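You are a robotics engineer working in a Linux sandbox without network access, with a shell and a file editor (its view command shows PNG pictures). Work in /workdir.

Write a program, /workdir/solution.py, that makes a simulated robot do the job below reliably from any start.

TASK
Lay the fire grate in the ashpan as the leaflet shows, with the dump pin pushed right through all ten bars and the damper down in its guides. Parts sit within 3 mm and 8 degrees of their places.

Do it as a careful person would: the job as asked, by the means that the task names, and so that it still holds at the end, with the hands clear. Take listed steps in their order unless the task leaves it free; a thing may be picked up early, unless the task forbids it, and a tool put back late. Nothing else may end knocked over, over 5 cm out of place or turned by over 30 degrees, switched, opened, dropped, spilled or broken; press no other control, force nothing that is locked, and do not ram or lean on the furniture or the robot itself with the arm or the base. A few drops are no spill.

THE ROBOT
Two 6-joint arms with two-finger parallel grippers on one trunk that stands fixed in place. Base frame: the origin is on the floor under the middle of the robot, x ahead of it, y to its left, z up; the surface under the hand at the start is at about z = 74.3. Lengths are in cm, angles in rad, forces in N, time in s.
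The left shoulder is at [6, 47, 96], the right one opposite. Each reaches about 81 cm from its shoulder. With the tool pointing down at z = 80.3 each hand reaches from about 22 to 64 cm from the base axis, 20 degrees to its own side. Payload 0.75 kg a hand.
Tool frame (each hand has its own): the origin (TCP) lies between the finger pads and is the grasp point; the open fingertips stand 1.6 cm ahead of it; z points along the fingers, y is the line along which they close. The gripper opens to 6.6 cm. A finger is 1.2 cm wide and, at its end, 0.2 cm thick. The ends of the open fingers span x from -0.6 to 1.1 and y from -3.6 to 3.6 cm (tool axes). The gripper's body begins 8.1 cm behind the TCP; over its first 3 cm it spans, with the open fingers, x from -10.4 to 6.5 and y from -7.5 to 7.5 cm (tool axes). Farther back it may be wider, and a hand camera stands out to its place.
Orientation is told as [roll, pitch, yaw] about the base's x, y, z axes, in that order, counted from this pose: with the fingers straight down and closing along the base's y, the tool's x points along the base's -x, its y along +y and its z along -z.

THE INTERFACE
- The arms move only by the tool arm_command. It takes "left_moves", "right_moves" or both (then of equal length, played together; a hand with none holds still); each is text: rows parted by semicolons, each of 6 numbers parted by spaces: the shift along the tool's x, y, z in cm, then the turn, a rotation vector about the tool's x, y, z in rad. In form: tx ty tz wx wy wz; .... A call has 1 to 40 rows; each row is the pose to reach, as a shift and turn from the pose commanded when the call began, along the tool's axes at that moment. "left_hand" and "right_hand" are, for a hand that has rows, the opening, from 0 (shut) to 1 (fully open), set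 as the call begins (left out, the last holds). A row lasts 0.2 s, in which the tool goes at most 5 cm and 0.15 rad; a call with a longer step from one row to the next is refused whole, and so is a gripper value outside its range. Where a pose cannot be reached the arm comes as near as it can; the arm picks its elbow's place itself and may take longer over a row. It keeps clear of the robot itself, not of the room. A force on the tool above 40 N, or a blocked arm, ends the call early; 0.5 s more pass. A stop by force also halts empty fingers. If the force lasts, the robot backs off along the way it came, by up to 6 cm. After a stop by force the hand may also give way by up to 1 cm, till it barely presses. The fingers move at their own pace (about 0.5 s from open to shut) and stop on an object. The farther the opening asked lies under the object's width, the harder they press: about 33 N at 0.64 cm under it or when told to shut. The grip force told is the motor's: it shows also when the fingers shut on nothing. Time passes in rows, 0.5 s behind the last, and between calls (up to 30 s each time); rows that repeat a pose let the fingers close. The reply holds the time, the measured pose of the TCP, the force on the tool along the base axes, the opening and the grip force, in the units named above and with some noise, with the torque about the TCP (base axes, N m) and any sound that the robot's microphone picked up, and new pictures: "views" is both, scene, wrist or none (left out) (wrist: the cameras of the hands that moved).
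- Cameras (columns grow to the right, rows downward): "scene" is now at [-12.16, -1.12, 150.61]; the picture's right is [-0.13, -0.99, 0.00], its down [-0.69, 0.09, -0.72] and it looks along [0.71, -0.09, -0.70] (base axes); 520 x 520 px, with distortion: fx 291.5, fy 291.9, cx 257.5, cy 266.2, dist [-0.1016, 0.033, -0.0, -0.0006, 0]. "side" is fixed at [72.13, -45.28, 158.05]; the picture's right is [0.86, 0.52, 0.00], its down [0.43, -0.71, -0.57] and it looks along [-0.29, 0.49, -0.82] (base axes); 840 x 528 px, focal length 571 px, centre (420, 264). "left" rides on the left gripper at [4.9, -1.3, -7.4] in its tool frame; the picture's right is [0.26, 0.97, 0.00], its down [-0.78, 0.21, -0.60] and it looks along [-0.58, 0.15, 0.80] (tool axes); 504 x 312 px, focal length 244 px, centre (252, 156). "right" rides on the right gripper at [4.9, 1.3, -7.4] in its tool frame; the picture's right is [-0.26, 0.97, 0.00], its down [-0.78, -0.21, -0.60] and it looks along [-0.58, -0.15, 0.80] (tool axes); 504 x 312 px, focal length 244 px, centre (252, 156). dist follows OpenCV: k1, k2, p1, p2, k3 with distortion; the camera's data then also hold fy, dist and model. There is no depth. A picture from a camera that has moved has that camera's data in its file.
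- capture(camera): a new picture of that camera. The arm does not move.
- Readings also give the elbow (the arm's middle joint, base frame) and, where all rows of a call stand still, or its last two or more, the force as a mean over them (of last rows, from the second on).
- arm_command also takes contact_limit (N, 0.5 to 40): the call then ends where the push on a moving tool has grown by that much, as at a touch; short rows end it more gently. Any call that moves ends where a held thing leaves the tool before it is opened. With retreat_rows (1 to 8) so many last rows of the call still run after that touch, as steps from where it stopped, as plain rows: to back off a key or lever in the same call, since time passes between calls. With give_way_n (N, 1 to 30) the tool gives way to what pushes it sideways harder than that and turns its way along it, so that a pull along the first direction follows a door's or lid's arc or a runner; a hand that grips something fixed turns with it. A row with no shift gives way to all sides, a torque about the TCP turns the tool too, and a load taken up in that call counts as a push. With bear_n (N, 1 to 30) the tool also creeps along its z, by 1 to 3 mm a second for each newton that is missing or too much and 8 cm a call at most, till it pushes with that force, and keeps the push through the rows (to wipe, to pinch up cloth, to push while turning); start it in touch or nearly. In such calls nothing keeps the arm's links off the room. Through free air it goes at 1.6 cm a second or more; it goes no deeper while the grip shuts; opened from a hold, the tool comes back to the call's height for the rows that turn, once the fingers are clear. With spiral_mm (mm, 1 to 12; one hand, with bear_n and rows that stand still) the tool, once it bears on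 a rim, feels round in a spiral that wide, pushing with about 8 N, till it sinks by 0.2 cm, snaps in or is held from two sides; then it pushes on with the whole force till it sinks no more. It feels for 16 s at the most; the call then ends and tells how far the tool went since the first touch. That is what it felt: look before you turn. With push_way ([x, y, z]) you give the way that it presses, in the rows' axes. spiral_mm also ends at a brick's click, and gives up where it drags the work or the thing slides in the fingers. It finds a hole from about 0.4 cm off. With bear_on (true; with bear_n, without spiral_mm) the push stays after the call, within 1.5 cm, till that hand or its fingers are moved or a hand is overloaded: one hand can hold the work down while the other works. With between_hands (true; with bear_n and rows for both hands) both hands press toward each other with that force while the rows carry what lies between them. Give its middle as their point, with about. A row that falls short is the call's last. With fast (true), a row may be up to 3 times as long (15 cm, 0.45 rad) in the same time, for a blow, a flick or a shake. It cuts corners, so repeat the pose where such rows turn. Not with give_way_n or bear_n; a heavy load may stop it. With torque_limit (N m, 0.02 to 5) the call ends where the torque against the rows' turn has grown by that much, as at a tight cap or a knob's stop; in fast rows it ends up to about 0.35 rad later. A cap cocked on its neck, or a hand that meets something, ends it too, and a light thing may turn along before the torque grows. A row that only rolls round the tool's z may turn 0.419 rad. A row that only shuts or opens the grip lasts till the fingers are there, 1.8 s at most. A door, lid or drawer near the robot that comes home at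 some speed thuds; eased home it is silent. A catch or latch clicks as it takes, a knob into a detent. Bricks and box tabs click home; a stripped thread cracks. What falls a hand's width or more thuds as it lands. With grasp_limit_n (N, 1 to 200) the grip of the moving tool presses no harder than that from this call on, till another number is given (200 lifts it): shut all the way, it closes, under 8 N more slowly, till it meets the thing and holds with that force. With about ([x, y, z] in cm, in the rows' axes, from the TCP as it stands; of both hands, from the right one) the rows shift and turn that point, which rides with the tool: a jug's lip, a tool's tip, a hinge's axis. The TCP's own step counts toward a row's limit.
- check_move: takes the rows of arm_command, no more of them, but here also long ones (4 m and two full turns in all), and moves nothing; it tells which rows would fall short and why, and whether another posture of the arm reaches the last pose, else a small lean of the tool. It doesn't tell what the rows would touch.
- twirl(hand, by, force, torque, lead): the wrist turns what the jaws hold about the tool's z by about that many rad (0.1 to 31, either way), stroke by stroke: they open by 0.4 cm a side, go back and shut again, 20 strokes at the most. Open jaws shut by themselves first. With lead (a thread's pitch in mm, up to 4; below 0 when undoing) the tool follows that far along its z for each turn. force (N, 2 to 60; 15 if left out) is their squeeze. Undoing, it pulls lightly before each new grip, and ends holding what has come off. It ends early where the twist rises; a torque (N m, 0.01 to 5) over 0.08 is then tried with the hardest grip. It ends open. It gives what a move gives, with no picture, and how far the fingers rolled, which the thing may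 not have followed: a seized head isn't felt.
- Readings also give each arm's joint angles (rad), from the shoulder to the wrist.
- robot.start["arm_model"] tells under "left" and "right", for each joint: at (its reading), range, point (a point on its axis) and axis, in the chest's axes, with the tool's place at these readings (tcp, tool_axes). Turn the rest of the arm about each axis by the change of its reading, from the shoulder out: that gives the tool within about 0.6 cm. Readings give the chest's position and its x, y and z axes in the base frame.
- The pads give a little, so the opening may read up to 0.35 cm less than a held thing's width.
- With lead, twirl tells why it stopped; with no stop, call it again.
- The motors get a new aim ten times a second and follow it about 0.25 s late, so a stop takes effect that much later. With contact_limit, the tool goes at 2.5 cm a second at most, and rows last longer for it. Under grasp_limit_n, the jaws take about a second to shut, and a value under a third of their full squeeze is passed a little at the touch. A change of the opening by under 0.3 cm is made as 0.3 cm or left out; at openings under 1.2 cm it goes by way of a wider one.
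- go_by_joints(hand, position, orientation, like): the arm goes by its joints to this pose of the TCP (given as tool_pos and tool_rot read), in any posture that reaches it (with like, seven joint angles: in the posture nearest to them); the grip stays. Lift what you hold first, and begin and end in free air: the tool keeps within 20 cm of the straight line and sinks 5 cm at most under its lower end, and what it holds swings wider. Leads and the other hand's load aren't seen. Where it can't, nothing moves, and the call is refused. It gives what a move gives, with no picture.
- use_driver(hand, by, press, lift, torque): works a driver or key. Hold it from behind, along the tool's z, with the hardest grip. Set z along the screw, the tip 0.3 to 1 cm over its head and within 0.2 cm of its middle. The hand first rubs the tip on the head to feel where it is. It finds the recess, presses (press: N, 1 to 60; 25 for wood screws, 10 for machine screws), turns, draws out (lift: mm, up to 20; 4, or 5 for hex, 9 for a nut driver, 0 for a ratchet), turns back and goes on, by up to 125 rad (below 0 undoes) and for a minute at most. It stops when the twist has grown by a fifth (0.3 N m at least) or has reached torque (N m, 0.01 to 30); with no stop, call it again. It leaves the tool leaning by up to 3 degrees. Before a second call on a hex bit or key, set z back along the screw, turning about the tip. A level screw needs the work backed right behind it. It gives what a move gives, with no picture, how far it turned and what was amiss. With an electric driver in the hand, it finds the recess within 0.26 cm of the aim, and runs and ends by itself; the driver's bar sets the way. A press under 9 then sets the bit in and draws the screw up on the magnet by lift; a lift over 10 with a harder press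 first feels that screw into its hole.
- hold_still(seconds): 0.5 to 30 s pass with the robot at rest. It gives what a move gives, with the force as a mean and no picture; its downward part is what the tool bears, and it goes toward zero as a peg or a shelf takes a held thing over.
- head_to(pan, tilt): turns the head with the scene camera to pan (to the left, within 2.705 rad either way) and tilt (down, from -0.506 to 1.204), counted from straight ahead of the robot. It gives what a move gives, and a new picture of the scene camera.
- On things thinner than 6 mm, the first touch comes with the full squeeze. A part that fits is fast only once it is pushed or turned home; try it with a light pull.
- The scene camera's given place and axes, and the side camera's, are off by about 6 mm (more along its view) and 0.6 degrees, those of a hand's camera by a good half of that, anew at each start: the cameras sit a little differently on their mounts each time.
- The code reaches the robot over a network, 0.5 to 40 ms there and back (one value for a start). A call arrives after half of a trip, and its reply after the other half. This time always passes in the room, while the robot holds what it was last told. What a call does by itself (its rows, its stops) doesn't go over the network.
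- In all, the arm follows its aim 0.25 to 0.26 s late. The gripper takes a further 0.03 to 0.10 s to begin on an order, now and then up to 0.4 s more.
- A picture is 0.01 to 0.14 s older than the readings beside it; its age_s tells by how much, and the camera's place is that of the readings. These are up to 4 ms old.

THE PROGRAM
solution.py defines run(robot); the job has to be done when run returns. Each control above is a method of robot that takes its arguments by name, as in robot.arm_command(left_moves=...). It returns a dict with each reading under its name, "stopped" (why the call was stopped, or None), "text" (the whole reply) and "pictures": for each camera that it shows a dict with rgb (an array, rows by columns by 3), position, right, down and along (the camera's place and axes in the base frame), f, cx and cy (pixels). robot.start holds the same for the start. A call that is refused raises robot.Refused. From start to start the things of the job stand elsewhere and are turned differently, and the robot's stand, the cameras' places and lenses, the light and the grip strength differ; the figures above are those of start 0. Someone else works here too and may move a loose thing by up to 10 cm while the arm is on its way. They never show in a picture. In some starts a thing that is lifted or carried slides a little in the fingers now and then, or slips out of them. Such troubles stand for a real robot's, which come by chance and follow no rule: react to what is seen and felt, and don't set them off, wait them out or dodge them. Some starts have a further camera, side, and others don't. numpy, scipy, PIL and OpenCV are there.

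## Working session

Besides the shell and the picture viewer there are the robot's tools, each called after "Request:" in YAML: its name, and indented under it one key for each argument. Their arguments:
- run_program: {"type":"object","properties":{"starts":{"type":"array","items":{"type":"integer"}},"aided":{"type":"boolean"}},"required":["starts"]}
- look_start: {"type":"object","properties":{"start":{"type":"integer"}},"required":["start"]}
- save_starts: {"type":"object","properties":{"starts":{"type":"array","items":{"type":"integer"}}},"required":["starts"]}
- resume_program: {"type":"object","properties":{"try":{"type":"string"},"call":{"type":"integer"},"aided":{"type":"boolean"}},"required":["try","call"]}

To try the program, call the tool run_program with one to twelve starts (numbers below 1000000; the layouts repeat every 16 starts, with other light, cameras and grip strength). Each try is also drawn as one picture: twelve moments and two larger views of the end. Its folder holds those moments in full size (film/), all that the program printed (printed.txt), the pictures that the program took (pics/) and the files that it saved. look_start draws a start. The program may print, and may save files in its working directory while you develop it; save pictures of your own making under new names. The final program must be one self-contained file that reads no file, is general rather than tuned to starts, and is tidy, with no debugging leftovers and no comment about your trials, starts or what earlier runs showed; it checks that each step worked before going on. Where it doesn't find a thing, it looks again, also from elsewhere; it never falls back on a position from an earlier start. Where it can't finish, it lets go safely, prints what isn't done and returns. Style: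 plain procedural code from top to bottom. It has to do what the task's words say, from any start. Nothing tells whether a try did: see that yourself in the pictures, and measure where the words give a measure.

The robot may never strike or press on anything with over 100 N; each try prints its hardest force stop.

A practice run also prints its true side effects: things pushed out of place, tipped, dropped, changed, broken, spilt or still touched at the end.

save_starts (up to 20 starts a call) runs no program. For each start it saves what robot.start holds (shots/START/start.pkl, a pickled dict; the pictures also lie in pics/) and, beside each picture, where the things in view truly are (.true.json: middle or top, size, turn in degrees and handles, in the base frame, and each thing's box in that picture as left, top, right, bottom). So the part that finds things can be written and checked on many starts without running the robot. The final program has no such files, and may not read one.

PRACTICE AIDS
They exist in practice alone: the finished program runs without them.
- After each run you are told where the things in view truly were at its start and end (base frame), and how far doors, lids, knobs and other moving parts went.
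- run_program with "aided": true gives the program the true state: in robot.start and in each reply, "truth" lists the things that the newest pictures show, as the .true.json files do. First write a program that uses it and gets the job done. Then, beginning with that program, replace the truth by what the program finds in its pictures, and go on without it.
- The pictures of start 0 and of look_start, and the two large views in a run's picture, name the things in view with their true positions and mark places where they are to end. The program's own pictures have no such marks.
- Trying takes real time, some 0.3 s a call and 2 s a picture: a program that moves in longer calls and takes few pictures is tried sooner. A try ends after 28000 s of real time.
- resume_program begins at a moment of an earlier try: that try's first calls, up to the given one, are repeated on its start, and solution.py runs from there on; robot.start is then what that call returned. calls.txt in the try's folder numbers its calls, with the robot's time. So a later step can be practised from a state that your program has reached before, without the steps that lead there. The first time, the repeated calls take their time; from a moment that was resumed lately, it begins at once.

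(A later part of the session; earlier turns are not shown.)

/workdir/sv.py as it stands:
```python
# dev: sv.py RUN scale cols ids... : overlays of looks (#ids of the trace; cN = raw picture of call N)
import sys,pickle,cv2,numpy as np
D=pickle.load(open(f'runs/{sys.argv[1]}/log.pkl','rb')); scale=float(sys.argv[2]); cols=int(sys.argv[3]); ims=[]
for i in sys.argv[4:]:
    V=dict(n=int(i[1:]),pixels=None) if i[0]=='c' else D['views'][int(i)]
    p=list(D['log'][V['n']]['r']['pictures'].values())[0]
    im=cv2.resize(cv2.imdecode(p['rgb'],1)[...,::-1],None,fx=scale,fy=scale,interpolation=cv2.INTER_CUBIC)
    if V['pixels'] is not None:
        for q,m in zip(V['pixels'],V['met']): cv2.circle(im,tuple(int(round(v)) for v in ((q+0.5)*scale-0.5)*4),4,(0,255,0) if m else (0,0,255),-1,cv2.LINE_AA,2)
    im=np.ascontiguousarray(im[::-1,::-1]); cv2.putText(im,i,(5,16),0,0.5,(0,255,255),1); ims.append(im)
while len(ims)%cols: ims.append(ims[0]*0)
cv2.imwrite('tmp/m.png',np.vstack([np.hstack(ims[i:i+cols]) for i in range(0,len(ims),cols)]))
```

View /workdir/runs/038_start59/film.png

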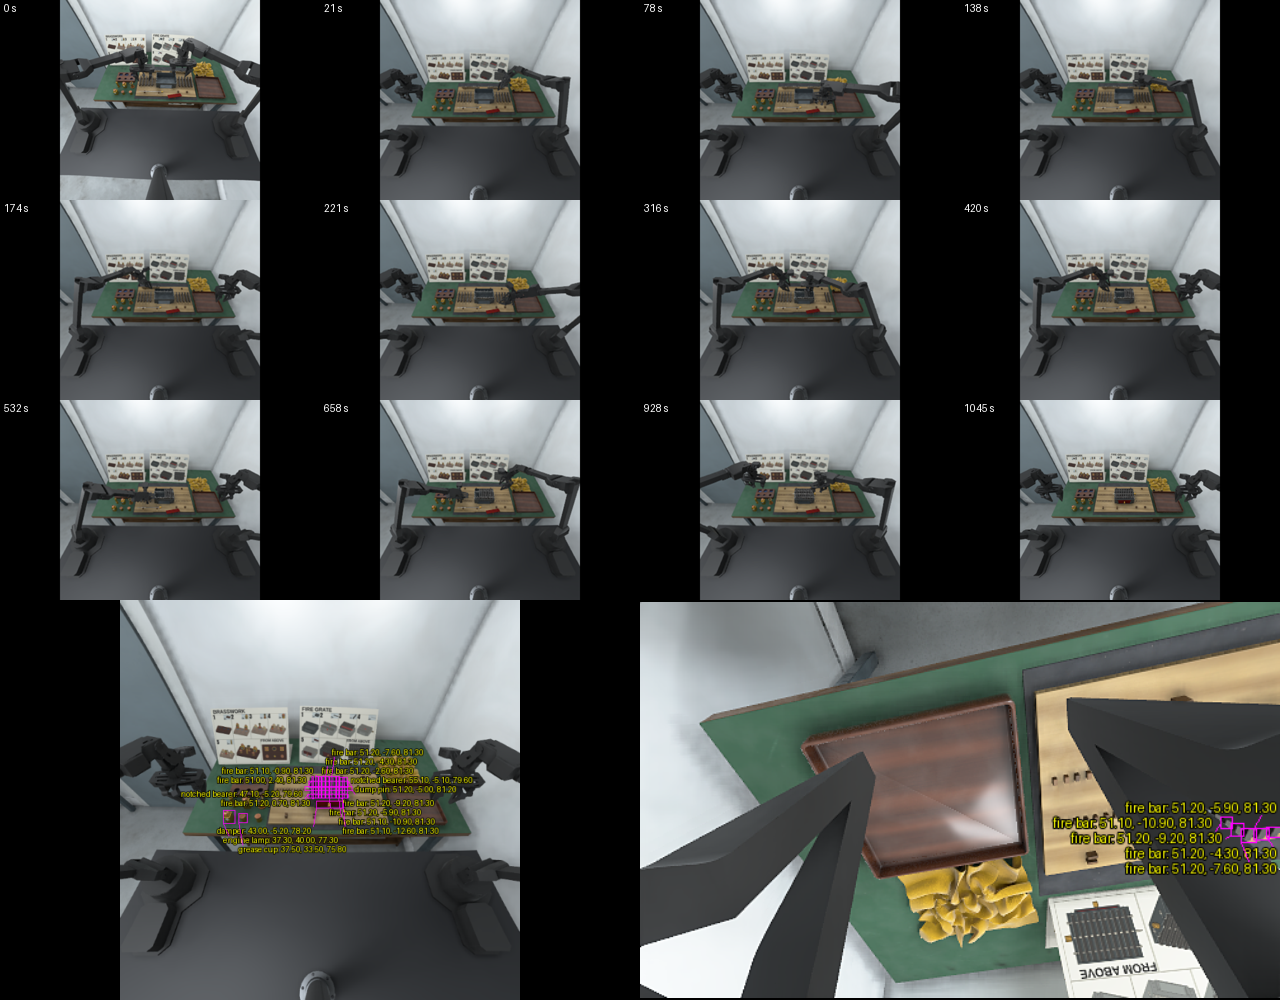

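Request:
run_program:
  starts: [64,65,66,67,68,69,70,71,72,73,74,75]

```text
start 64: the program ran to its end; ended at 796 s after 496 calls; force stops 0; side effects: none; picture: runs/039_start64/film.png
truly, at the start (base frame, cm): notched bearer middle [58.5, 13.5, 77.4], turned -90.0 degrees; notched bearer middle [58.5, -13.5, 77.4], turned -90.0 degrees; fire bar middle [46.0, 12.8, 76.7], turned -90.0 degrees; fire bar middle [46.0, 15.7, 76.7], turned -90.0 degrees; fire bar middle [46.0, 18.6, 76.7], turned -90.0 degrees; fire bar middle [46.0, 21.5, 76.7], turned -90.0 degrees; fire bar middle [46.0, 24.4, 76.7], turned -90.0 degrees; fire bar middle [46.0, -12.8, 76.7], turned -90.0 degrees; fire bar middle [46.0, -15.7, 76.7], turned -90.0 degrees; fire bar middle [46.0, -18.6, 76.7], turned -90.0 degrees; fire bar middle [46.0, -21.5, 76.7], turned -90.0 degrees; fire bar middle [46.0, -24.4, 76.7], turned -90.0 degrees; damper middle [32.9, -10.9, 77.4], turned 52.0 degrees; dump pin middle [33.4, 13.5, 77.2], turned 0.0 degrees; safety valve middle [40.5, 31.5, 76.9], turned -90.0 degrees; engine lamp middle [40.3, 38.5, 77.3], turned -90.0 degrees
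truly, at the end (base frame, cm): notched bearer middle [42.1, 0.0, 79.6], turned -90.0 degrees; notched bearer middle [50.1, 0.0, 79.6], turned -90.0 degrees; fire bar middle [46.0, 0.9, 81.3], turned -90.0 degrees; fire bar middle [46.0, 2.5, 81.3], turned -90.0 degrees; fire bar middle [46.0, 4.2, 81.3], turned -90.0 degrees; fire bar middle [46.0, 5.8, 81.3], turned -90.0 degrees; fire bar middle [45.9, 7.5, 81.3], turned -90.0 degrees; fire bar middle [46.0, -0.8, 81.3], turned -90.0 degrees; fire bar middle [46.1, -2.5, 81.3], turned -90.0 degrees; fire bar middle [46.1, -4.1, 81.3], turned -90.0 degrees; fire bar middle [46.1, -5.8, 81.3], turned -90.0 degrees; fire bar middle [46.1, -7.4, 81.3], turned -89.0 degrees; damper middle [38.1, 0.0, 78.2], turned -90.0 degrees; dump pin middle [46.0, 0.1, 81.2], turned 1.0 degrees; engine lamp middle [32.3, 45.0, 77.3], turned -90.0 degrees; grease cup middle [32.5, 38.5, 75.8], turned -90.0 degrees
26 43 search damper 14 True [-13.89 -10.28   2.18   0.28  -0.09   2.47] 
The grate is laid, the pin pushed through and the damper down.
calls 495 cpu 194 t 796.2

start 65: the program ran to its end; ended at 823 s after 467 calls; force stops 0; side effects: none; picture: runs/039_start65/film.png
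truly, at the start (base frame, cm): notched bearer middle [58.5, 13.5, 77.4], turned -90.0 degrees; notched bearer middle [58.5, -13.5, 77.4], turned -90.0 degrees; fire bar middle [46.0, 12.8, 76.7], turned -90.0 degrees; fire bar middle [46.0, 15.7, 76.7], turned -90.0 degrees; fire bar middle [46.0, 18.6, 76.7], turned -90.0 degrees; fire bar middle [46.0, 21.5, 76.7], turned -90.0 degrees; fire bar middle [46.0, 24.4, 76.7], turned -90.0 degrees; fire bar middle [46.0, -12.8, 76.7], turned -90.0 degrees; fire bar middle [46.0, -15.7, 76.7], turned -90.0 degrees; fire bar middle [46.0, -18.6, 76.7], turned -90.0 degrees; fire bar middle [46.0, -21.5, 76.7], turned -90.0 degrees; fire bar middle [46.0, -24.4, 76.7], turned -90.0 degrees; damper middle [30.8, -11.3, 76.0], turned 93.0 degrees; dump pin middle [33.4, 13.5, 77.2], turned 0.0 degrees; grease cup middle [32.5, 31.5, 75.8], turned -90.0 degrees; ashpan middle [45.6, 0.0, 79.0], turned -90.0 degrees
truly, at the end (base frame, cm): notched bearer middle [50.1, -0.1, 79.6], turned -91.0 degrees; notched bearer middle [42.1, 0.0, 79.6], turned -91.0 degrees; fire bar middle [46.1, 0.7, 81.3], turned -90.0 degrees; fire bar middle [46.0, 2.4, 81.3], turned -90.0 degrees; fire bar middle [46.0, 4.1, 81.3], turned -90.0 degrees; fire bar middle [46.0, 5.8, 81.3], turned -90.0 degrees; fire bar middle [46.1, 7.4, 81.3], turned -90.0 degrees; fire bar middle [46.0, -0.9, 81.3], turned -90.0 degrees; fire bar middle [46.0, -2.6, 81.3], turned -91.0 degrees; fire bar middle [46.0, -4.2, 81.3], turned -90.0 degrees; fire bar middle [46.0, -5.8, 81.3], turned -90.0 degrees; fire bar middle [46.0, -7.5, 81.3], turned -90.0 degrees; damper middle [38.0, 0.0, 78.2], turned -91.0 degrees; dump pin middle [46.1, 0.1, 81.2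], turned 0.0 degrees; engine lamp middle [32.3, 45.0, 77.3], turned -90.0 degrees; grease cup middle [32.5, 38.5, 75.8], turned -90.0 degrees
26 44 search damper 14 True [-16.14 -11.33   0.85  -0.57  -0.02  -3.04] 
408 426 hand_over damper 14 True
The grate is laid, the pin pushed through and the damper down.
calls 466 cpu 208 t 823.5

start 66: the program ran to its end; ended at 807 s after 485 calls; force stops 0; side effects: none; picture: runs/039_start66/film.png
truly, at the start (base frame, cm): notched bearer middle [58.5, 8.5, 77.4], turned -90.0 degrees; notched bearer middle [58.5, -18.5, 77.4], turned -90.0 degrees; fire bar middle [46.0, 7.8, 76.7], turned -90.0 degrees; fire bar middle [46.0, 10.7, 76.7], turned -90.0 degrees; fire bar middle [46.0, 13.6, 76.7], turned -90.0 degrees; fire bar middle [46.0, 16.5, 76.7], turned -90.0 degrees; fire bar middle [46.0, 19.4, 76.7], turned -90.0 degrees; fire bar middle [46.0, -17.8, 76.7], turned -90.0 degrees; fire bar middle [46.0, -20.7, 76.7], turned -90.0 degrees; fire bar middle [46.0, -23.6, 76.7], turned -90.0 degrees; fire bar middle [46.0, -26.5, 76.7], turned -90.0 degrees; fire bar middle [46.0, -29.4, 76.7], turned -90.0 degrees; damper middle [27.9, -19.4, 75.7], turned -40.0 degrees; dump pin middle [33.4, 8.5, 77.2], turned 0.0 degrees; grease cup middle [32.5, 26.5, 75.8], turned -90.0 degrees; safety valve middle [40.5, 26.5, 76.9], turned -90.0 degrees
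truly, at the end (base frame, cm): notched bearer middle [42.0, -5.1, 79.6], turned -90.0 degrees; notched bearer middle [50.0, -5.0, 79.6], turned -90.0 degrees; fire bar middle [46.0, -4.2, 81.3], turned -90.0 degrees; fire bar middle [46.0, -2.5, 81.3], turned -90.0 degrees; fire bar middle [46.0, -0.9, 81.3], turned -90.0 degrees; fire bar middle [46.0, 0.8, 81.3], turned -90.0 degrees; fire bar middle [46.0, 2.5, 81.3], turned -90.0 degrees; fire bar middle [46.0, -5.8, 81.3], turned -90.0 degrees; fire bar middle [46.0, -7.5, 81.3], turned -90.0 degrees; fire bar middle [46.1, -9.2, 81.3], turned -90.0 degrees; fire bar middle [46.0, -10.9, 81.3], turned -90.0 degrees; fire bar middle [46.0, -12.5, 81.3], turned -90.0 degrees; damper middle [38.0, -5.1, 78.2], turned -90.0 degrees; dump pin middle [46.1, -4.9, 81.2], turned 180.0 degrees; engine lamp middle [32.3, 40.0, 77.3], turned -90.0 degrees; grease cup middle [32.5, 33.5, 75.8], turned -90.0 degrees
26 44 search damper 14 True [-18.97 -14.45   0.79   0.45  -2.18   1.34] 
423 445 hand_over damper 14 True
The grate is laid, the pin pushed through and the damper down.
calls 484 cpu 199 t 807.0

start 67: the program ran to its end; ended at 1573 s after 607 calls; force stops 0; side effects: none; picture: runs/039_start67/film.png
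truly, at the start (base frame, cm): notched bearer middle [63.5, 8.5, 77.4], turned -90.0 degrees; notched bearer middle [63.5, -18.5, 77.4], turned -90.0 degrees; fire bar middle [51.0, 7.8, 76.7], turned -90.0 degrees; fire bar middle [51.0, 10.7, 76.7], turned -90.0 degrees; fire bar middle [51.0, 13.6, 76.7], turned -90.0 degrees; fire bar middle [51.0, 16.5, 76.7], turned -90.0 degrees; fire bar middle [48.3, 23.4, 74.6], turned 90.0 degrees; fire bar middle [51.0, -17.8, 76.7], turned -90.0 degrees; fire bar middle [51.0, -20.7, 76.7], turned -90.0 degrees; fire bar middle [51.0, -23.6, 76.7], turned -90.0 degrees; fire bar middle [51.0, -26.5, 76.7], turned -90.0 degrees; fire bar middle [51.0, -29.4, 76.7], turned -90.0 degrees; damper middle [38.0, -15.4, 77.4], turned 59.0 degrees; dump pin middle [38.4, 8.5, 77.2], turned 0.0 degrees; grease cup middle [37.5, 26.5, 75.8], turned -90.0 degrees; safety valve middle [45.5, 26.5, 76.9], turned -90.0 degrees
truly, at the end (base frame, cm): notched bearer middle [47.0, -5.1, 79.6], turned -90.0 degrees; notched bearer middle [55.0, -5.0, 79.6], turned -90.0 degrees; fire bar middle [50.9, -4.2, 81.3], turned -90.0 degrees; fire bar middle [50.9, -2.6, 81.3], turned -90.0 degrees; fire bar middle [50.9, -0.9, 81.3], turned -90.0 degrees; fire bar middle [51.1, 0.8, 81.3], turned -90.0 degrees; fire bar middle [42.2, 24.9, 74.6], turned 88.0 degrees; fire bar middle [51.1, -5.9, 81.3], turned -90.0 degrees; fire bar middle [50.9, -7.5, 81.3], turned -90.0 degrees; fire bar middle [50.9, -9.2, 81.3], turned -90.0 degrees; fire bar middle [51.1, -10.9, 81.3], turned -90.0 degrees; fire bar middle [50.9, -12.5, 81.3], turned -90.0 degrees; damper middle [38.0, -15.4, 77.4], turned 59.0 degrees; dump pin middle [38.4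, 8.5, 77.2], turned 0.0 degrees; engine lamp middle [37.3, 40.0, 77.3], turned -90.0 degrees; grease cup middle [37.5, 33.5, 75.8], turned -90.0 degrees
26 36 search bar 12 True [-2.68 28.3  -0.54 -1.92 -0.02 -0.05] 
36 53 search damper 14 True [-13.91  -9.92   2.2    0.29  -0.07   2.59] 
331 340 search bar 12 True [-2.69 28.3  -0.6  -1.94 -0.01 -0.03] 
365 376 rescue bar True
376 393 search bar 12 True [-8.85 29.95 -0.9  -1.59 -0.11  0.12] 
393 393 rescue bar False
393 410 search bar 12 True [-8.84 29.95 -0.9   0.15 -2.17 -2.12] 
410 410 rescue bar False
410 496 search bar 12 False
496 496 rescue bar False
496 587 search bar 12 False
587 587 rescue bar False
587 604 search bar 12 True [-8.84 29.95 -0.9   0.15 -2.18 -2.11] 
604 604 rescue bar False
Not done, still to be put in: bar x 1, pin x 1, damper x 1
calls 606 cpu 601 t 1572.7

start 68: the program ran to its end; ended at 1023 s after 548 calls; force stops 13, the hardest at 40 N; side effects: none; picture: runs/039_start68/film.png
truly, at the start (base frame, cm): notched bearer middle [68.5, 18.5, 77.4], turned -90.0 degrees; notched bearer middle [68.5, -8.5, 77.4], turned -90.0 degrees; fire bar middle [56.0, 17.8, 76.7], turned -90.0 degrees; fire bar middle [56.0, 20.7, 76.7], turned -90.0 degrees; fire bar middle [56.0, 23.6, 76.7], turned -90.0 degrees; fire bar middle [56.0, 26.5, 76.7], turned -90.0 degrees; fire bar middle [56.0, 29.4, 76.7], turned -90.0 degrees; fire bar middle [56.0, -7.8, 76.7], turned -90.0 degrees; fire bar middle [56.0, -10.7, 76.7], turned -90.0 degrees; fire bar middle [56.0, -13.6, 76.7], turned -90.0 degrees; fire bar middle [56.0, -16.5, 76.7], turned -90.0 degrees; fire bar middle [56.0, -19.4, 76.7], turned -90.0 degrees; damper middle [37.5, -2.6, 75.1], turned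 -110.0 degrees; dump pin middle [43.4, 18.5, 77.2], turned 0.0 degrees; grease cup middle [42.5, 36.5, 75.8], turned -90.0 degrees; safety valve middle [50.5, 36.5, 76.9], turned -90.0 degrees
truly, at the end (base frame, cm): notched bearer middle [60.1, 5.2, 79.6], turned -90.0 degrees; notched bearer middle [52.1, 5.1, 79.6], turned -90.0 degrees; fire bar middle [56.0, 2.7, 81.3], turned -90.0 degrees; fire bar middle [56.1, 6.0, 81.3], turned -90.0 degrees; fire bar middle [56.0, 7.7, 81.3], turned -90.0 degrees; fire bar middle [55.9, 9.3, 81.3], turned -89.0 degrees; fire bar middle [56.1, 11.0, 81.3], turned -89.0 degrees; fire bar middle [56.1, 4.3, 81.3], turned -90.0 degrees; fire bar middle [56.1, 1.0, 81.3], turned -90.0 degrees; fire bar middle [56.1, -0.6, 81.3], turned -90.0 degrees; fire bar middle [56.1, -2.3, 81.3], turned -89.0 degrees; fire bar middle [55.9, 12.6, 81.3], turned 91.0 degrees; damper middle [48.0, 5.1, 78.2], turned -90.0 degrees; dump pin middle [56.1, 5.2, 81.2], turned 1.0 degrees; grease cup middle [42.5, 43.5, 75.8], turned -90.0 degrees; grease cup middle [42.5, 36.5, 75.8], turned -90.0 degrees
26 46 search damper 14 True [-18.27  -7.92   0.54  -0.06  -1.27  -0.41] 
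374 394 hand_over bar 7 True
494 508 hand_over damper 14 True
The grate is laid, the pin pushed through and the damper down.
calls 547 cpu 245 t 1022.6

start 69: the program ran to its end; ended at 751 s after 450 calls; force stops 0; side effects: none; picture: runs/039_start69/film.png
truly, at the start (base frame, cm): notched bearer middle [58.5, 13.5, 77.4], turned -90.0 degrees; notched bearer middle [58.5, -13.5, 77.4], turned -90.0 degrees; fire bar middle [46.0, 12.8, 76.7], turned -90.0 degrees; fire bar middle [46.0, 15.7, 76.7], turned -90.0 degrees; fire bar middle [46.0, 18.6, 76.7], turned -90.0 degrees; fire bar middle [46.0, 21.5, 76.7], turned -90.0 degrees; fire bar middle [46.0, 24.4, 76.7], turned -90.0 degrees; fire bar middle [46.0, -12.8, 76.7], turned -90.0 degrees; fire bar middle [46.0, -15.7, 76.7], turned -90.0 degrees; fire bar middle [46.0, -18.6, 76.7], turned -90.0 degrees; fire bar middle [46.0, -21.5, 76.7], turned -90.0 degrees; fire bar middle [46.0, -24.4, 76.7], turned -90.0 degrees; damper middle [32.7, -12.3, 77.3], turned 97.0 degrees; dump pin middle [33.4, 13.5, 77.2], turned 0.0 degrees; ashpan middle [45.6, 0.0, 79.0], turned -90.0 degrees; grate kit board middle [46.0, 0.0, 75.9], turned -90.0 degrees
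truly, at the end (base frame, cm): notched bearer middle [42.2, 0.0, 79.6], turned -89.0 degrees; notched bearer middle [50.1, 0.0, 79.6], turned -89.0 degrees; fire bar middle [46.1, 0.9, 81.3], turned -89.0 degrees; fire bar middle [46.0, 2.5, 81.3], turned -89.0 degrees; fire bar middle [46.0, 4.2, 81.3], turned -89.0 degrees; fire bar middle [46.2, 5.8, 81.3], turned -89.0 degrees; fire bar middle [46.0, 7.5, 81.3], turned -89.0 degrees; fire bar middle [46.1, -0.8, 81.3], turned -89.0 degrees; fire bar middle [46.2, -2.4, 81.3], turned -89.0 degrees; fire bar middle [46.2, -4.1, 81.3], turned -89.0 degrees; fire bar middle [46.2, -5.8, 81.3], turned -90.0 degrees; fire bar middle [46.2, -7.4, 81.3], turned -89.0 degrees; damper middle [38.1, -0.1, 78.2], turned -89.0 degrees; dump pin middle [46.2, 0.2, 81.2], turned -179.0 degrees; engine lamp middle [32.3, 45.0, 77.3], turned -90.0 degrees; grease cup middle [32.5, 38.5, 75.8], turned -90.0 degrees
26 43 search damper 14 True [-14.24 -12.49   2.14  -0.41  -0.03  -2.99] 
The grate is laid, the pin pushed through and the damper down.
calls 449 cpu 198 t 750.8

start 70: the program ran to its end; ended at 609 s after 185 calls; force stops 0; side effects: none; picture: runs/039_start70/film.png
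truly, at the start (base frame, cm): notched bearer middle [58.5, 8.5, 77.4], turned -90.0 degrees; notched bearer middle [58.5, -18.5, 77.4], turned -90.0 degrees; fire bar middle [46.0, 7.8, 76.7], turned -90.0 degrees; fire bar middle [46.0, 10.7, 76.7], turned -90.0 degrees; fire bar middle [46.0, 13.6, 76.7], turned -90.0 degrees; fire bar middle [46.0, 16.5, 76.7], turned -90.0 degrees; fire bar middle [46.0, 19.4, 76.7], turned -90.0 degrees; fire bar middle [46.0, -17.8, 76.7], turned -90.0 degrees; fire bar middle [46.0, -20.7, 76.7], turned -90.0 degrees; fire bar middle [46.0, -23.6, 76.7], turned -90.0 degrees; fire bar middle [46.0, -26.5, 76.7], turned -90.0 degrees; fire bar middle [46.0, -29.4, 76.7], turned -90.0 degrees; damper middle [30.6, -15.3, 76.2], turned 120.0 degrees; dump pin middle [33.4, 8.5, 77.2], turned 0.0 degrees; grease cup middle [32.5, 26.5, 75.8], turned -90.0 degrees; safety valve middle [40.5, 26.5, 76.9], turned -90.0 degrees
truly, at the end (base frame, cm): notched bearer middle [61.4, 8.5, 75.8], turned -90.0 degrees; notched bearer middle [50.1, -5.0, 79.6], turned -90.0 degrees; fire bar middle [46.0, 7.8, 76.7], turned -90.0 degrees; fire bar middle [46.0, 10.7, 76.7], turned -90.0 degrees; fire bar middle [46.0, 13.6, 76.7], turned -90.0 degrees; fire bar middle [46.0, 16.5, 76.7], turned -90.0 degrees; fire bar middle [46.0, 19.4, 76.7], turned -90.0 degrees; fire bar middle [46.0, -17.8, 76.7], turned -90.0 degrees; fire bar middle [46.0, -20.7, 76.7], turned -90.0 degrees; fire bar middle [46.0, -23.6, 76.7], turned -90.0 degrees; fire bar middle [46.0, -26.5, 76.7], turned -90.0 degrees; fire bar middle [46.0, -29.4, 76.7], turned -90.0 degrees; damper middle [30.6, -15.3, 76.2], turned 120.0 degrees; dump pin middle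 [33.4, 8.5, 77.2], turned 0.0 degrees; engine lamp middle [32.3, 40.0, 77.3], turned -90.0 degrees; grease cup middle [32.5, 33.5, 75.8], turned -90.0 degrees
26 43 search damper 14 True [-16.17 -10.6    1.3   -0.77  -0.48  -2.55] 
79 80 lift bearer 2 False
71 80 lay bearer 2 False
84 102 search bearer 2 True [15.47 13.45  0.29  2.17  0.    2.27] 
102 102 rescue bearer False
102 122 search bearer 2 True [15.47 13.44  0.27  2.18 -0.    2.27] 
122 122 rescue bearer False
122 142 search bearer 2 True [15.47 13.45  0.28  2.18 -0.    2.26] 
142 142 rescue bearer False
142 162 search bearer 2 True [15.47 13.44  0.28 -2.18  0.   -2.26] 
162 162 rescue bearer False
162 182 search bearer 2 True [15.47 13.43  0.29 -0.    1.52 -0.  ] 
182 182 rescue bearer False
Not done, still to be put in: bearer x 1, bar x 10, pin x 1, damper x 1
calls 184 cpu 228 t 609.4

start 71: the program ran to its end; ended at 804 s after 480 calls; force stops 0; side effects: none; picture: runs/039_start71/film.png
truly, at the start (base frame, cm): notched bearer middle [58.5, 18.5, 77.4], turned -90.0 degrees; notched bearer middle [58.5, -8.5, 77.4], turned -90.0 degrees; fire bar middle [46.0, 17.8, 76.7], turned -90.0 degrees; fire bar middle [46.0, 20.7, 76.7], turned -90.0 degrees; fire bar middle [46.0, 23.6, 76.7], turned -90.0 degrees; fire bar middle [46.0, 26.5, 76.7], turned -90.0 degrees; fire bar middle [46.0, 29.4, 76.7], turned -90.0 degrees; fire bar middle [46.0, -7.8, 76.7], turned -90.0 degrees; fire bar middle [46.0, -10.7, 76.7], turned -90.0 degrees; fire bar middle [46.0, -13.6, 76.7], turned -90.0 degrees; fire bar middle [46.0, -16.5, 76.7], turned -90.0 degrees; fire bar middle [46.0, -19.4, 76.7], turned -90.0 degrees; damper middle [32.4, -3.1, 76.3], turned 58.0 degrees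; dump pin middle [33.4, 18.5, 77.2], turned 0.0 degrees; safety valve middle [40.5, 36.5, 76.9], turned -90.0 degrees; grease cup middle [32.5, 36.5, 75.8], turned -90.0 degrees
truly, at the end (base frame, cm): notched bearer middle [50.0, 5.0, 79.6], turned -90.0 degrees; notched bearer middle [42.0, 5.0, 79.6], turned -90.0 degrees; fire bar middle [45.9, 5.9, 81.3], turned -90.0 degrees; fire bar middle [46.0, 7.5, 81.3], turned -90.0 degrees; fire bar middle [45.9, 9.2, 81.3], turned -90.0 degrees; fire bar middle [46.0, 10.9, 81.3], turned -90.0 degrees; fire bar middle [45.9, 12.5, 81.3], turned -90.0 degrees; fire bar middle [46.0, 4.2, 81.3], turned -90.0 degrees; fire bar middle [46.0, 2.6, 81.3], turned -90.0 degrees; fire bar middle [46.0, 0.9, 81.3], turned -90.0 degrees; fire bar middle [46.0, -0.8, 81.3], turned -90.0 degrees; fire bar middle [46.0, -2.5, 81.3], turned -90.0 degrees; damper middle [38.0, 5.0, 78.2], turned -90.0 degrees; dump pin middle [46.0, 5.1, 81.2], turned 1.0 degrees; grease cup middle [32.5, 43.5, 75.8], turned -90.0 degrees; grease cup middle [32.5, 36.5, 75.8], turned -90.0 degrees
26 45 search damper 14 True [-14.21  -7.78   1.59   1.02  -0.29   2.4 ] 
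422 439 hand_over damper 14 True
The grate is laid, the pin pushed through and the damper down.
calls 479 cpu 203 t 803.9

start 72: the program ran to its end; ended at 821 s after 472 calls; force stops 0; side effects: none; picture: runs/039_start72/film.png
truly, at the start (base frame, cm): notched bearer middle [58.5, 8.5, 77.4], turned -90.0 degrees; notched bearer middle [58.5, -18.5, 77.4], turned -90.0 degrees; fire bar middle [46.0, 7.8, 76.7], turned -90.0 degrees; fire bar middle [46.0, 10.7, 76.7], turned -90.0 degrees; fire bar middle [46.0, 13.6, 76.7], turned -90.0 degrees; fire bar middle [46.0, 16.5, 76.7], turned -90.0 degrees; fire bar middle [46.0, 19.4, 76.7], turned -90.0 degrees; fire bar middle [46.0, -17.8, 76.7], turned -90.0 degrees; fire bar middle [46.0, -20.7, 76.7], turned -90.0 degrees; fire bar middle [46.0, -23.6, 76.7], turned -90.0 degrees; fire bar middle [46.0, -26.5, 76.7], turned -90.0 degrees; fire bar middle [52.8, -31.2, 76.7], turned -82.0 degrees; damper middle [33.4, -20.0, 77.7], turned -90.0 degrees; dump pin middle [33.4, 8.5, 77.2], turned 0.0 degrees; safety valve middle [40.5, 26.5, 76.9], turned -90.0 degrees; grease cup middle [32.5, 26.5, 75.8], turned -90.0 degrees
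truly, at the end (base frame, cm): notched bearer middle [42.0, -5.0, 79.6], turned -90.0 degrees; notched bearer middle [50.1, -5.0, 79.6], turned -90.0 degrees; fire bar middle [46.0, -4.2, 81.3], turned -90.0 degrees; fire bar middle [46.0, -0.8, 81.3], turned -90.0 degrees; fire bar middle [46.1, -2.6, 81.3], turned -90.0 degrees; fire bar middle [46.1, 0.8, 81.3], turned -90.0 degrees; fire bar middle [46.0, 2.5, 81.3], turned -90.0 degrees; fire bar middle [46.0, -5.8, 81.3], turned -90.0 degrees; fire bar middle [46.0, -7.5, 81.3], turned -90.0 degrees; fire bar middle [46.0, -9.1, 81.3], turned -90.0 degrees; fire bar middle [46.0, -10.8, 81.3], turned -90.0 degrees; fire bar middle [46.0, -12.5, 81.3], turned -90.0 degrees; damper middle [38.0, -5.1, 78.2], turned -90.0 degrees; dump pin middle [46.0, -4.9, 81.2], turned 0.0 degrees; engine lamp middle [32.3, 40.0, 77.3], turned -90.0 degrees; grease cup middle [32.5, 33.5, 75.8], turned -90.0 degrees
26 42 search bar 7 True [  6.8  -26.24   1.18  -0.    -0.    -3.  ] 
240 241 lift bar 9 False
233 241 lay bar 9 False
246 261 search bar 9 True [-0.06 15.64  1.16 -0.02  0.   -0.  ] 
The grate is laid, the pin pushed through and the damper down.
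calls 471 cpu 223 t 820.8

start 73: the program ran to its end; ended at 912 s after 516 calls; force stops 0; side effects: none; picture: runs/039_start73/film.png
truly, at the start (base frame, cm): notched bearer middle [58.5, 13.5, 77.4], turned -90.0 degrees; notched bearer middle [58.5, -13.5, 77.4], turned -90.0 degrees; fire bar middle [46.0, 12.8, 76.7], turned -90.0 degrees; fire bar middle [46.0, 15.7, 76.7], turned -90.0 degrees; fire bar middle [46.0, 18.6, 76.7], turned -90.0 degrees; fire bar middle [46.0, 21.5, 76.7], turned -90.0 degrees; fire bar middle [46.0, 24.4, 76.7], turned -90.0 degrees; fire bar middle [46.0, -12.8, 76.7], turned -90.0 degrees; fire bar middle [46.0, -15.7, 76.7], turned -90.0 degrees; fire bar middle [46.0, -18.6, 76.7], turned -90.0 degrees; fire bar middle [46.0, -21.5, 76.7], turned -90.0 degrees; fire bar middle [46.0, -24.4, 76.7], turned -90.0 degrees; damper middle [29.1, -11.4, 75.4], turned -125.0 degrees; dump pin middle [33.4, 13.5, 77.2], turned 0.0 degrees; grease cup middle [32.5, 31.5, 75.8], turned -90.0 degrees; safety valve middle [40.5, 31.5, 76.9], turned -90.0 degrees
truly, at the end (base frame, cm): notched bearer middle [42.1, 0.0, 79.6], turned -90.0 degrees; notched bearer middle [50.0, 0.0, 79.6], turned -90.0 degrees; fire bar middle [45.9, 0.8, 81.3], turned -90.0 degrees; fire bar middle [46.0, 2.5, 81.3], turned -90.0 degrees; fire bar middle [46.1, 4.2, 81.3], turned -90.0 degrees; fire bar middle [46.0, 5.8, 81.3], turned -90.0 degrees; fire bar middle [46.1, 7.5, 81.3], turned -90.0 degrees; fire bar middle [46.0, -0.9, 81.3], turned -90.0 degrees; fire bar middle [46.0, -2.5, 81.3], turned -90.0 degrees; fire bar middle [46.1, -4.1, 81.3], turned -90.0 degrees; fire bar middle [46.1, -5.9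, 81.3], turned -90.0 degrees; fire bar middle [46.0, -7.5, 81.3], turned -90.0 degrees; damper middle [38.0, 0.0, 78.2], turned -90.0 degrees; dump pin middle [46.0, 0.1, 81.2], turned 0.0 degrees; engine lamp middle [32.3, 45.0, 77.3], turned -90.0 degrees; grease cup middle [32.5, 38.5, 75.8], turned -90.0 degrees
26 43 search damper 14 True [-16.7  -11.61   0.84  -0.37  -1.17  -0.53] 
51 53 lift bearer 1 False
43 53 lay bearer 1 False
54 65 search bearer 1 True [ 12.6  -13.69   8.88   0.08  -0.08  -3.13] 
443 462 hand_over damper 14 True
The grate is laid, the pin pushed through and the damper down.
calls 515 cpu 235 t 911.5

start 74: the program ran to its end; ended at 681 s after 434 calls; force stops 0; side effects: none; picture: runs/039_start74/film.png
truly, at the start (base frame, cm): notched bearer middle [58.5, 8.5, 77.4], turned -90.0 degrees; notched bearer middle [58.5, -18.5, 77.4], turned -90.0 degrees; fire bar middle [46.0, 7.8, 76.7], turned -90.0 degrees; fire bar middle [46.0, 10.7, 76.7], turned -90.0 degrees; fire bar middle [46.0, 13.6, 76.7], turned -90.0 degrees; fire bar middle [46.0, 16.5, 76.7], turned -90.0 degrees; fire bar middle [46.0, 19.4, 76.7], turned -90.0 degrees; fire bar middle [46.0, -17.8, 76.7], turned -90.0 degrees; fire bar middle [46.0, -20.7, 76.7], turned -90.0 degrees; fire bar middle [46.0, -23.6, 76.7], turned -90.0 degrees; fire bar middle [46.0, -26.5, 76.7], turned -90.0 degrees; fire bar middle [46.0, -29.4, 76.7], turned -90.0 degrees; damper middle [33.4, -20.0, 77.7], turned -90.0 degrees; dump pin middle [33.4, 8.5, 77.2], turned 0.0 degrees; grease cup middle [32.5, 26.5, 75.8], turned -90.0 degrees; safety valve middle [40.5, 26.5, 76.9], turned -90.0 degrees
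truly, at the end (base frame, cm): notched bearer middle [42.0, -5.0, 79.6], turned -90.0 degrees; notched bearer middle [50.1, -5.0, 79.6], turned -90.0 degrees; fire bar middle [46.0, -4.2, 81.3], turned -90.0 degrees; fire bar middle [46.1, -2.4, 81.3], turned -90.0 degrees; fire bar middle [46.1, -0.8, 81.3], turned -90.0 degrees; fire bar middle [46.2, 0.8, 81.3], turned -90.0 degrees; fire bar middle [46.0, 2.5, 81.3], turned -90.0 degrees; fire bar middle [46.2, -5.8, 81.3], turned -90.0 degrees; fire bar middle [46.1, -7.5, 81.3], turned -90.0 degrees; fire bar middle [46.0, -9.1, 81.3], turned -90.0 degrees; fire bar middle [46.0, -10.8, 81.3], turned -90.0 degrees; fire bar middle [46.1, -12.4, 81.3], turned -90.0 degrees; damper middle [38.1, -5.0, 78.2], turned -90.0 degrees; dump pin middle [46.1, -4.9, 81.2], turned -180.0 degrees; engine lamp middle [32.3, 40.0, 77.3], turned -90.0 degrees; grease cup middle [32.5, 33.5, 75.8], turned -90.0 degrees
The grate is laid, the pin pushed through and the damper down.
calls 433 cpu 156 t 681.0

start 75: the program ran to its end; ended at 787 s after 475 calls; force stops 0; side effects: none; picture: runs/039_start75/film.png
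truly, at the start (base frame, cm): notched bearer middle [63.5, 8.5, 77.4], turned -90.0 degrees; notched bearer middle [63.5, -18.5, 77.4], turned -90.0 degrees; fire bar middle [51.0, 7.8, 76.7], turned -90.0 degrees; fire bar middle [51.0, 10.7, 76.7], turned -90.0 degrees; fire bar middle [51.0, 13.6, 76.7], turned -90.0 degrees; fire bar middle [51.0, 16.5, 76.7], turned -90.0 degrees; fire bar middle [51.0, 19.4, 76.7], turned -90.0 degrees; fire bar middle [51.0, -17.8, 76.7], turned -90.0 degrees; fire bar middle [51.0, -20.7, 76.7], turned -90.0 degrees; fire bar middle [51.0, -23.6, 76.7], turned -90.0 degrees; fire bar middle [51.0, -26.5, 76.7], turned -90.0 degrees; fire bar middle [51.0, -29.4, 76.7], turned -90.0 degrees; damper middle [34.8, -12.5, 75.4], turned -79.0 degrees; dump pin middle [38.4, 8.5, 77.2], turned 0.0 degrees; ashpan middle [50.6, -5.0, 79.0], turned -90.0 degrees; grease cup middle [37.5, 26.5, 75.8], turned -90.0 degrees
truly, at the end (base frame, cm): notched bearer middle [47.1, -5.0, 79.6], turned -90.0 degrees; notched bearer middle [55.1, -5.0, 79.6], turned -90.0 degrees; fire bar middle [51.0, -4.2, 81.3], turned -90.0 degrees; fire bar middle [51.1, -2.5, 81.3], turned -89.0 degrees; fire bar middle [51.0, -0.9, 81.3], turned -89.0 degrees; fire bar middle [50.9, 0.8, 81.3], turned -89.0 degrees; fire bar middle [50.9, 2.4, 81.3], turned -89.0 degrees; fire bar middle [51.0, -5.8, 81.3], turned -89.0 degrees; fire bar middle [50.9, -7.5, 81.3], turned -89.0 degrees; fire bar middle [51.0, -9.1, 81.3], turned -89.0 degrees; fire bar middle [51.0, -10.8, 81.3], turned -89.0 degrees; fire bar middle [51.0, -12.5, 81.3], turned -90.0 degrees; damper middle [43.0, -4.9, 78.2], turned -90.0 degrees; dump pin middle [51.0, -4.9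, 81.2], turned 1.0 degrees; engine lamp middle [37.3, 40.0, 77.3], turned -90.0 degrees; grease cup middle [37.5, 33.5, 75.8], turned -90.0 degrees
26 41 search damper 14 True [-15.86  -7.41   0.83   0.12  -1.2    0.18] 
420 436 hand_over damper 14 True
The grate is laid, the pin pushed through and the damper down.
calls 474 cpu 215 t 786.7
```

```bash
cd /workdir && awk '$1>=362 && $1<=394' runs/039_start67/trace.txt | cut -c1-200 | grep -v "moved\|views_round"; echo; awk '$1>=325 && $1<=345' runs/029_start51/trace.txt | cut -c1-200 | grep -v "moved\|views_round"; echo; awk '$1>=76 && $1<=84' runs/039_start70/trace.txt | cut -c1-200; python sv.py 039_start70 1.2 2 c97 c100 2>&1 | tail -1; grep LOOK runs/039_start70/trace.txt | awk '$1>=84 && $1<=102 {print $1}' | tr '\n' ' '; grep LOOK runs/039_start67/trace.txt | awk '$1>=376 && $1<=393 {print $1}' | tr '\n' ' '
```

```text
362 l lay/lower_in/let_go open 1.57 -> 1.52 force 0.0
363 l lower_in/let_go/glide 5 tip [-3.11  5.94  9.93] miss [-0.28  0.15 -0.72] [ 2  5 12 -3 -5  9] o 1.52 t 676.9 
365 rl lay/lower_in/spot LOOK 364 #168  [-0. -0.  0.] [0.02 0.01 0.01] 0:91/295 1:91/45 2:73/83 3:98/102 4:99/103 5:99/107 6:93/112 7:95/109 8:97/93 9:96/104 10:89/101 11:96/102 14:95/22
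365 RESULT lay bar 11 True
365 MARK take_stock cpu 211
365 RESULT take_stock None
365 MARK rescue bar cpu 211
366 l push_free/travel/go_to 11 tip [ 3.01 26.56  4.27] miss [0.29 0.2  0.32] [ -5   1 -12  -2  11  -3] o 6.6 t 696.2 
367 l assemble/rescue/push_free LOOK 367 #170  [-0.01  0.05 -0.01] 12:52/36
368 l rescue/push_free/glide 6 tip [ 4.17 27.64  1.8 ] miss [-0.11 -0.17 -0.02] [  4  -4  10  -3 -10  12] o 0.0 t 698.6 
369 l assemble/rescue/push_free LOOK 369 #171  [-0.   -0.01 -0.01] 12:50/40
370 l rescue/push_free/glide 4 tip [ 4.55 28.03  0.02] miss [ 0.01 -0.07 -0.12] [ 1  6 -8  1  5  1] o 0.0 t 700.6 
371 l assemble/rescue/push_free LOOK 371 #172  [-0.02  0.02 -0.01] 12:50/50
372 l rescue/push_free/glide 3 tip [ 4.71 28.22 -1.16] miss [ 0.1  -0.03  0.12] [-1 -3  1  0 -4  2] o 0.0 t 702.4 
373 l rescue/push_free/glide 12 tip [ 0.32 28.15 -0.63] miss [-0.34  0.12 -0.4 ] [ 1  8  0  5  8 -5] o 0.0 t 705.7 
374 l rescue/push_free/glide 13 tip [-4.74 28.32 -0.87] miss [-0.12  0.03 -0.16] [ 2  3  2 -3  0  7] o 0.0 t 709.3 
375 l rescue/push_free/glide 13 tip [-9.69 28.3  -0.94] miss [ 0.    0.13 -0.1 ] [-3  4 -4  5  6 -6] o 0.0 t 712.9 
376 l rescue/push_free/glide 12 tip [-10.86  26.92   4.53] miss [ 0.14 -0.04  0.16] [-1 -5  3 -6 -8  2] o 0.0 t 716.2 
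376 RESULT rescue bar True
376 MARK take_stock cpu 226
376 MARK search bar 12 cpu 226
377 l look_at/travel/go_to 8 tip [-25.53  24.    15.47] miss [ 0.03  0.24 -0.21] [ -7   0   6   5  -3 -11] o 6.59 t 718.9 
380 l look_at/travel/go_to 22 tip [-14.08  38.63  15.28] miss [-0.11 -0.   -0.05] [ 2 -5  8 -1 -7  4] o 6.59 t 725.6 
382 l look_at/travel/go_to 11 tip [-26.62  36.45  12.71] miss [-0.11  0.07 -0.36] [ 0 14  1  1 -2 -1] o 6.59 t 729.2 
384 l look_at/travel/go_to 14 tip [-14.72  26.59  18.33] miss [0.15 0.2  0.22] [-4 -5 -2 -5  3 -3] o 6.59 t 733.5 
385 FIT bar 12 [378, 381, 383, 385] [-16.2  28.6   2. ] 29 295 0.02 [-8.826 29.9   -0.924  0.154 -2.247 -2.055] 
385 FIT bar 12 [378, 381, 383, 385] [-8.8 29.9 -0.9] 29 295 0.02 [-8.825 29.899 -0.925 -1.657 -0.114  0.105] 
386 l look_at/travel/go_to 9 tip [-21.94  20.16  14.14] miss [-0.14  0.06  0.14] [ 4 -7  4 -3  2  5] o 6.59 t 753.1 
388 l look_at/travel/go_to 19 tip [-10.12  32.18  14.29] miss [ 0.16 -0.14 -0.07] [ 0  5 -5  5 -3 -5] o 6.59 t 758.4 
390 l look_at/travel/go_to 14 tip [-20.02  30.03  13.54] miss [ 0.06  0.11 -0.29] [-3 11 -4 -5  3  1] o 6.59 t 762.6 
392 l look_at/travel/go_to 13 tip [-9.8  21.01 17.22] miss [-0.13 -0.28  0.32] [ 3 -3 -4 10  2  4] o 6.59 t 766.6 
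393 FIT bar 12 [387, 389, 391, 393] [-12.  22.   1.] 61 412 0.07 [-8.845 29.949 -0.897  0.152 -2.166 -2.122] 
393 FIT bar 12 [387, 389, 391, 393] [-8.8 29.9 -0.9] 61 412 0.07 [-8.845 29.95  -0.896 -1.588 -0.111  0.117] 
393 RESULT search bar 12 True
393 RESULT take_stock None
393 MARK rescue bar cpu 264
393 RESULT rescue bar False
393 MARK take_stock cpu 265
393 MARK search bar 12 cpu 265
394 l look_at/travel/go_to 9 tip [-17.98  25.38  15.64] miss [-0.11  0.24 -0.37] [ 2  4  9 -8 -3  1] o 6.59 t 788.5 

325 rl lay/lower_in/spot LOOK 324 #164  [-0. -0.  0.] [ 0.01 -0.01  0.03] 0:93/313 1:92/51 2:81/94 3:98/102 4:98/104 5:96/109 6:99/115 7:99/120 8:98/104 9:97/88 10:98/79 11:95/99 14:96/25
325 RESULT lay bar 11 True
325 MARK take_stock cpu 149
325 RESULT take_stock None
325 MARK rescue bar cpu 149
326 l push_free/travel/go_to 11 tip [ 3.16 26.91  4.29] miss [ 0.16 -0.03  0.31] [  0   1 -13  -3  12   5] o 6.61 t 577.3 
327 l assemble/rescue/push_free LOOK 327 #166  [-0.01  0.03 -0.03] 12:72/33
328 l rescue/push_free/glide 6 tip [ 4.08 27.66  1.85] miss [-0.02 -0.06 -0.02] [  1  -4   9  -2 -11   6] o 0.0 t 579.6 
329 l assemble/rescue/push_free LOOK 329 #167  [-0.01  0.01 -0.01] 12:64/39
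330 l rescue/push_free/glide 5 tip [ 4.66 27.98  0.02] miss [-0.11  0.1  -0.08] [-2 -2  6  5 -2 -4] o 0.0 t 581.7 
331 l assemble/rescue/push_free LOOK 331 #168  [-0.01  0.02 -0.02] 12:59/47
332 l rescue/push_free/glide 3 tip [ 4.94 28.24 -0.88] miss [-0.14  0.09 -0.11] [-1  2 -1  5  6 -3] o 0.0 t 583.4 
333 l rescue/push_free/glide 13 tip [ 0.42 28.38 -0.56] miss [-0.45 -0.05 -0.43] [ 4  3 10  4 -5 -2] o 0.0 t 586.9 
334 l rescue/push_free/glide 14 tip [-4.76 28.31 -0.75] miss [-0.11  0.03 -0.25] [ 1  8 -6  4  8  1] o 0.0 t 590.6 
335 l rescue/push_free/glide 13 tip [-9.92 28.32 -1.06] miss [0.21 0.04 0.07] [-3 -1  0 -7 -4  0] o 0.0 t 594.1 
336 l rescue/push_free/glide 12 tip [-10.95  26.84   4.42] miss [ 0.1  -0.    0.16] [-1 -6  4 -5 -6  5] o 0.0 t 597.5 
336 RESULT rescue bar True
336 MARK take_stock cpu 161
336 MARK search bar 12 cpu 161
337 l look_at/travel/go_to 9 tip [-25.91  25.72  15.57] miss [-0.03  0.04 -0.35] [-3 16 -7  8  9 -8] o 6.55 t 600.3 
339 l look_at/travel/go_to 19 tip [-15.    38.13  15.44] miss [-0.01 -0.01 -0.05] [ 4 -1  1 -5 -3  7] o 6.55 t 605.4 
341 l look_at/travel/go_to 12 tip [-26.59  35.72  12.99] miss [-0.07  0.1  -0.44] [ 0 17  2  0 -5  0] o 6.55 t 609.0 
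343 l look_at/travel/go_to 15 tip [-13.68  26.37  17.69] miss [-0.03 -0.03  0.6 ] [  0 -11  -4   3   7  -2] o 6.55 t 613.4 
344 FIT bar 12 [338, 340, 342, 344] [-16.2  28.4   2. ] 61 316 -0.01 [-13.753  29.289  -0.925   0.13   -2.245  -2.063] 
344 FIT bar 12 [338, 340, 342, 344] [-13.8  29.3  -0.9] 61 316 -0.01 [-13.753  29.289  -0.925   0.13   -2.245  -2.063] 
344 RESULT search bar 12 True
344 RESULT take_stock None
344 MARK lay bar 12 seat [0.  7.5 5.8] left -> right cost 13.0 cpu 182

76 l lay/grasp/settle 1 tip [11.84 15.21  4.  ] miss [-0.04 -0.04  0.01] [ 1 -2  4 -3 -3  4] o 4.7 t 176.0 
77 l lay/grasp/spot LOOK 77 #49  [ 0.02 -0.01 -0.03] 2:73/349
78 l lay/grasp/glide 3 tip [12.38 15.17  2.87] miss [ 0.09  0.   -0.04] [-1  4 -6  1  2 -4] o 4.7 t 177.8 
79 l assemble/lay/grasp open 0 -> 4.08 force 20.6
79 MARK lift bearer 2 cpu 52
80 EVENT arm_command stopped in row 9 (left hand): the held thing left the tool; the commanded pose is now the measured one None
80 l lay/lift/glide 7 tip [12.64 15.03  7.09] miss [-0.04  0.06 -0.1 ] [ 0  4 -5 -1  8  1] o 0.0 t 181.8 ('STOP', [])
80 RESULT lift bearer 2 False
80 RESULT lay bearer 2 False
80 MARK take_stock cpu 52
82 l take_stock/free_arm/glide 10 tip [12.58 15.14 11.73] miss [ 0.06 -0.11  0.37] [ 0 -2 -7  4  3 -6] o 0.0 t 185.5 
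83 l free_arm/park/go_to 20 tip [-19.17  44.96  26.53] miss [ 0.12  0.26 -1.33] [-15  35  18   3 -14  -8] o 0.0 t 190.4 
84 MARK search bearer 2 cpu 52
IndexError: list index out of range
86 89 91 94 98 100 102 378 381 383 385 387 389 391 393 
```

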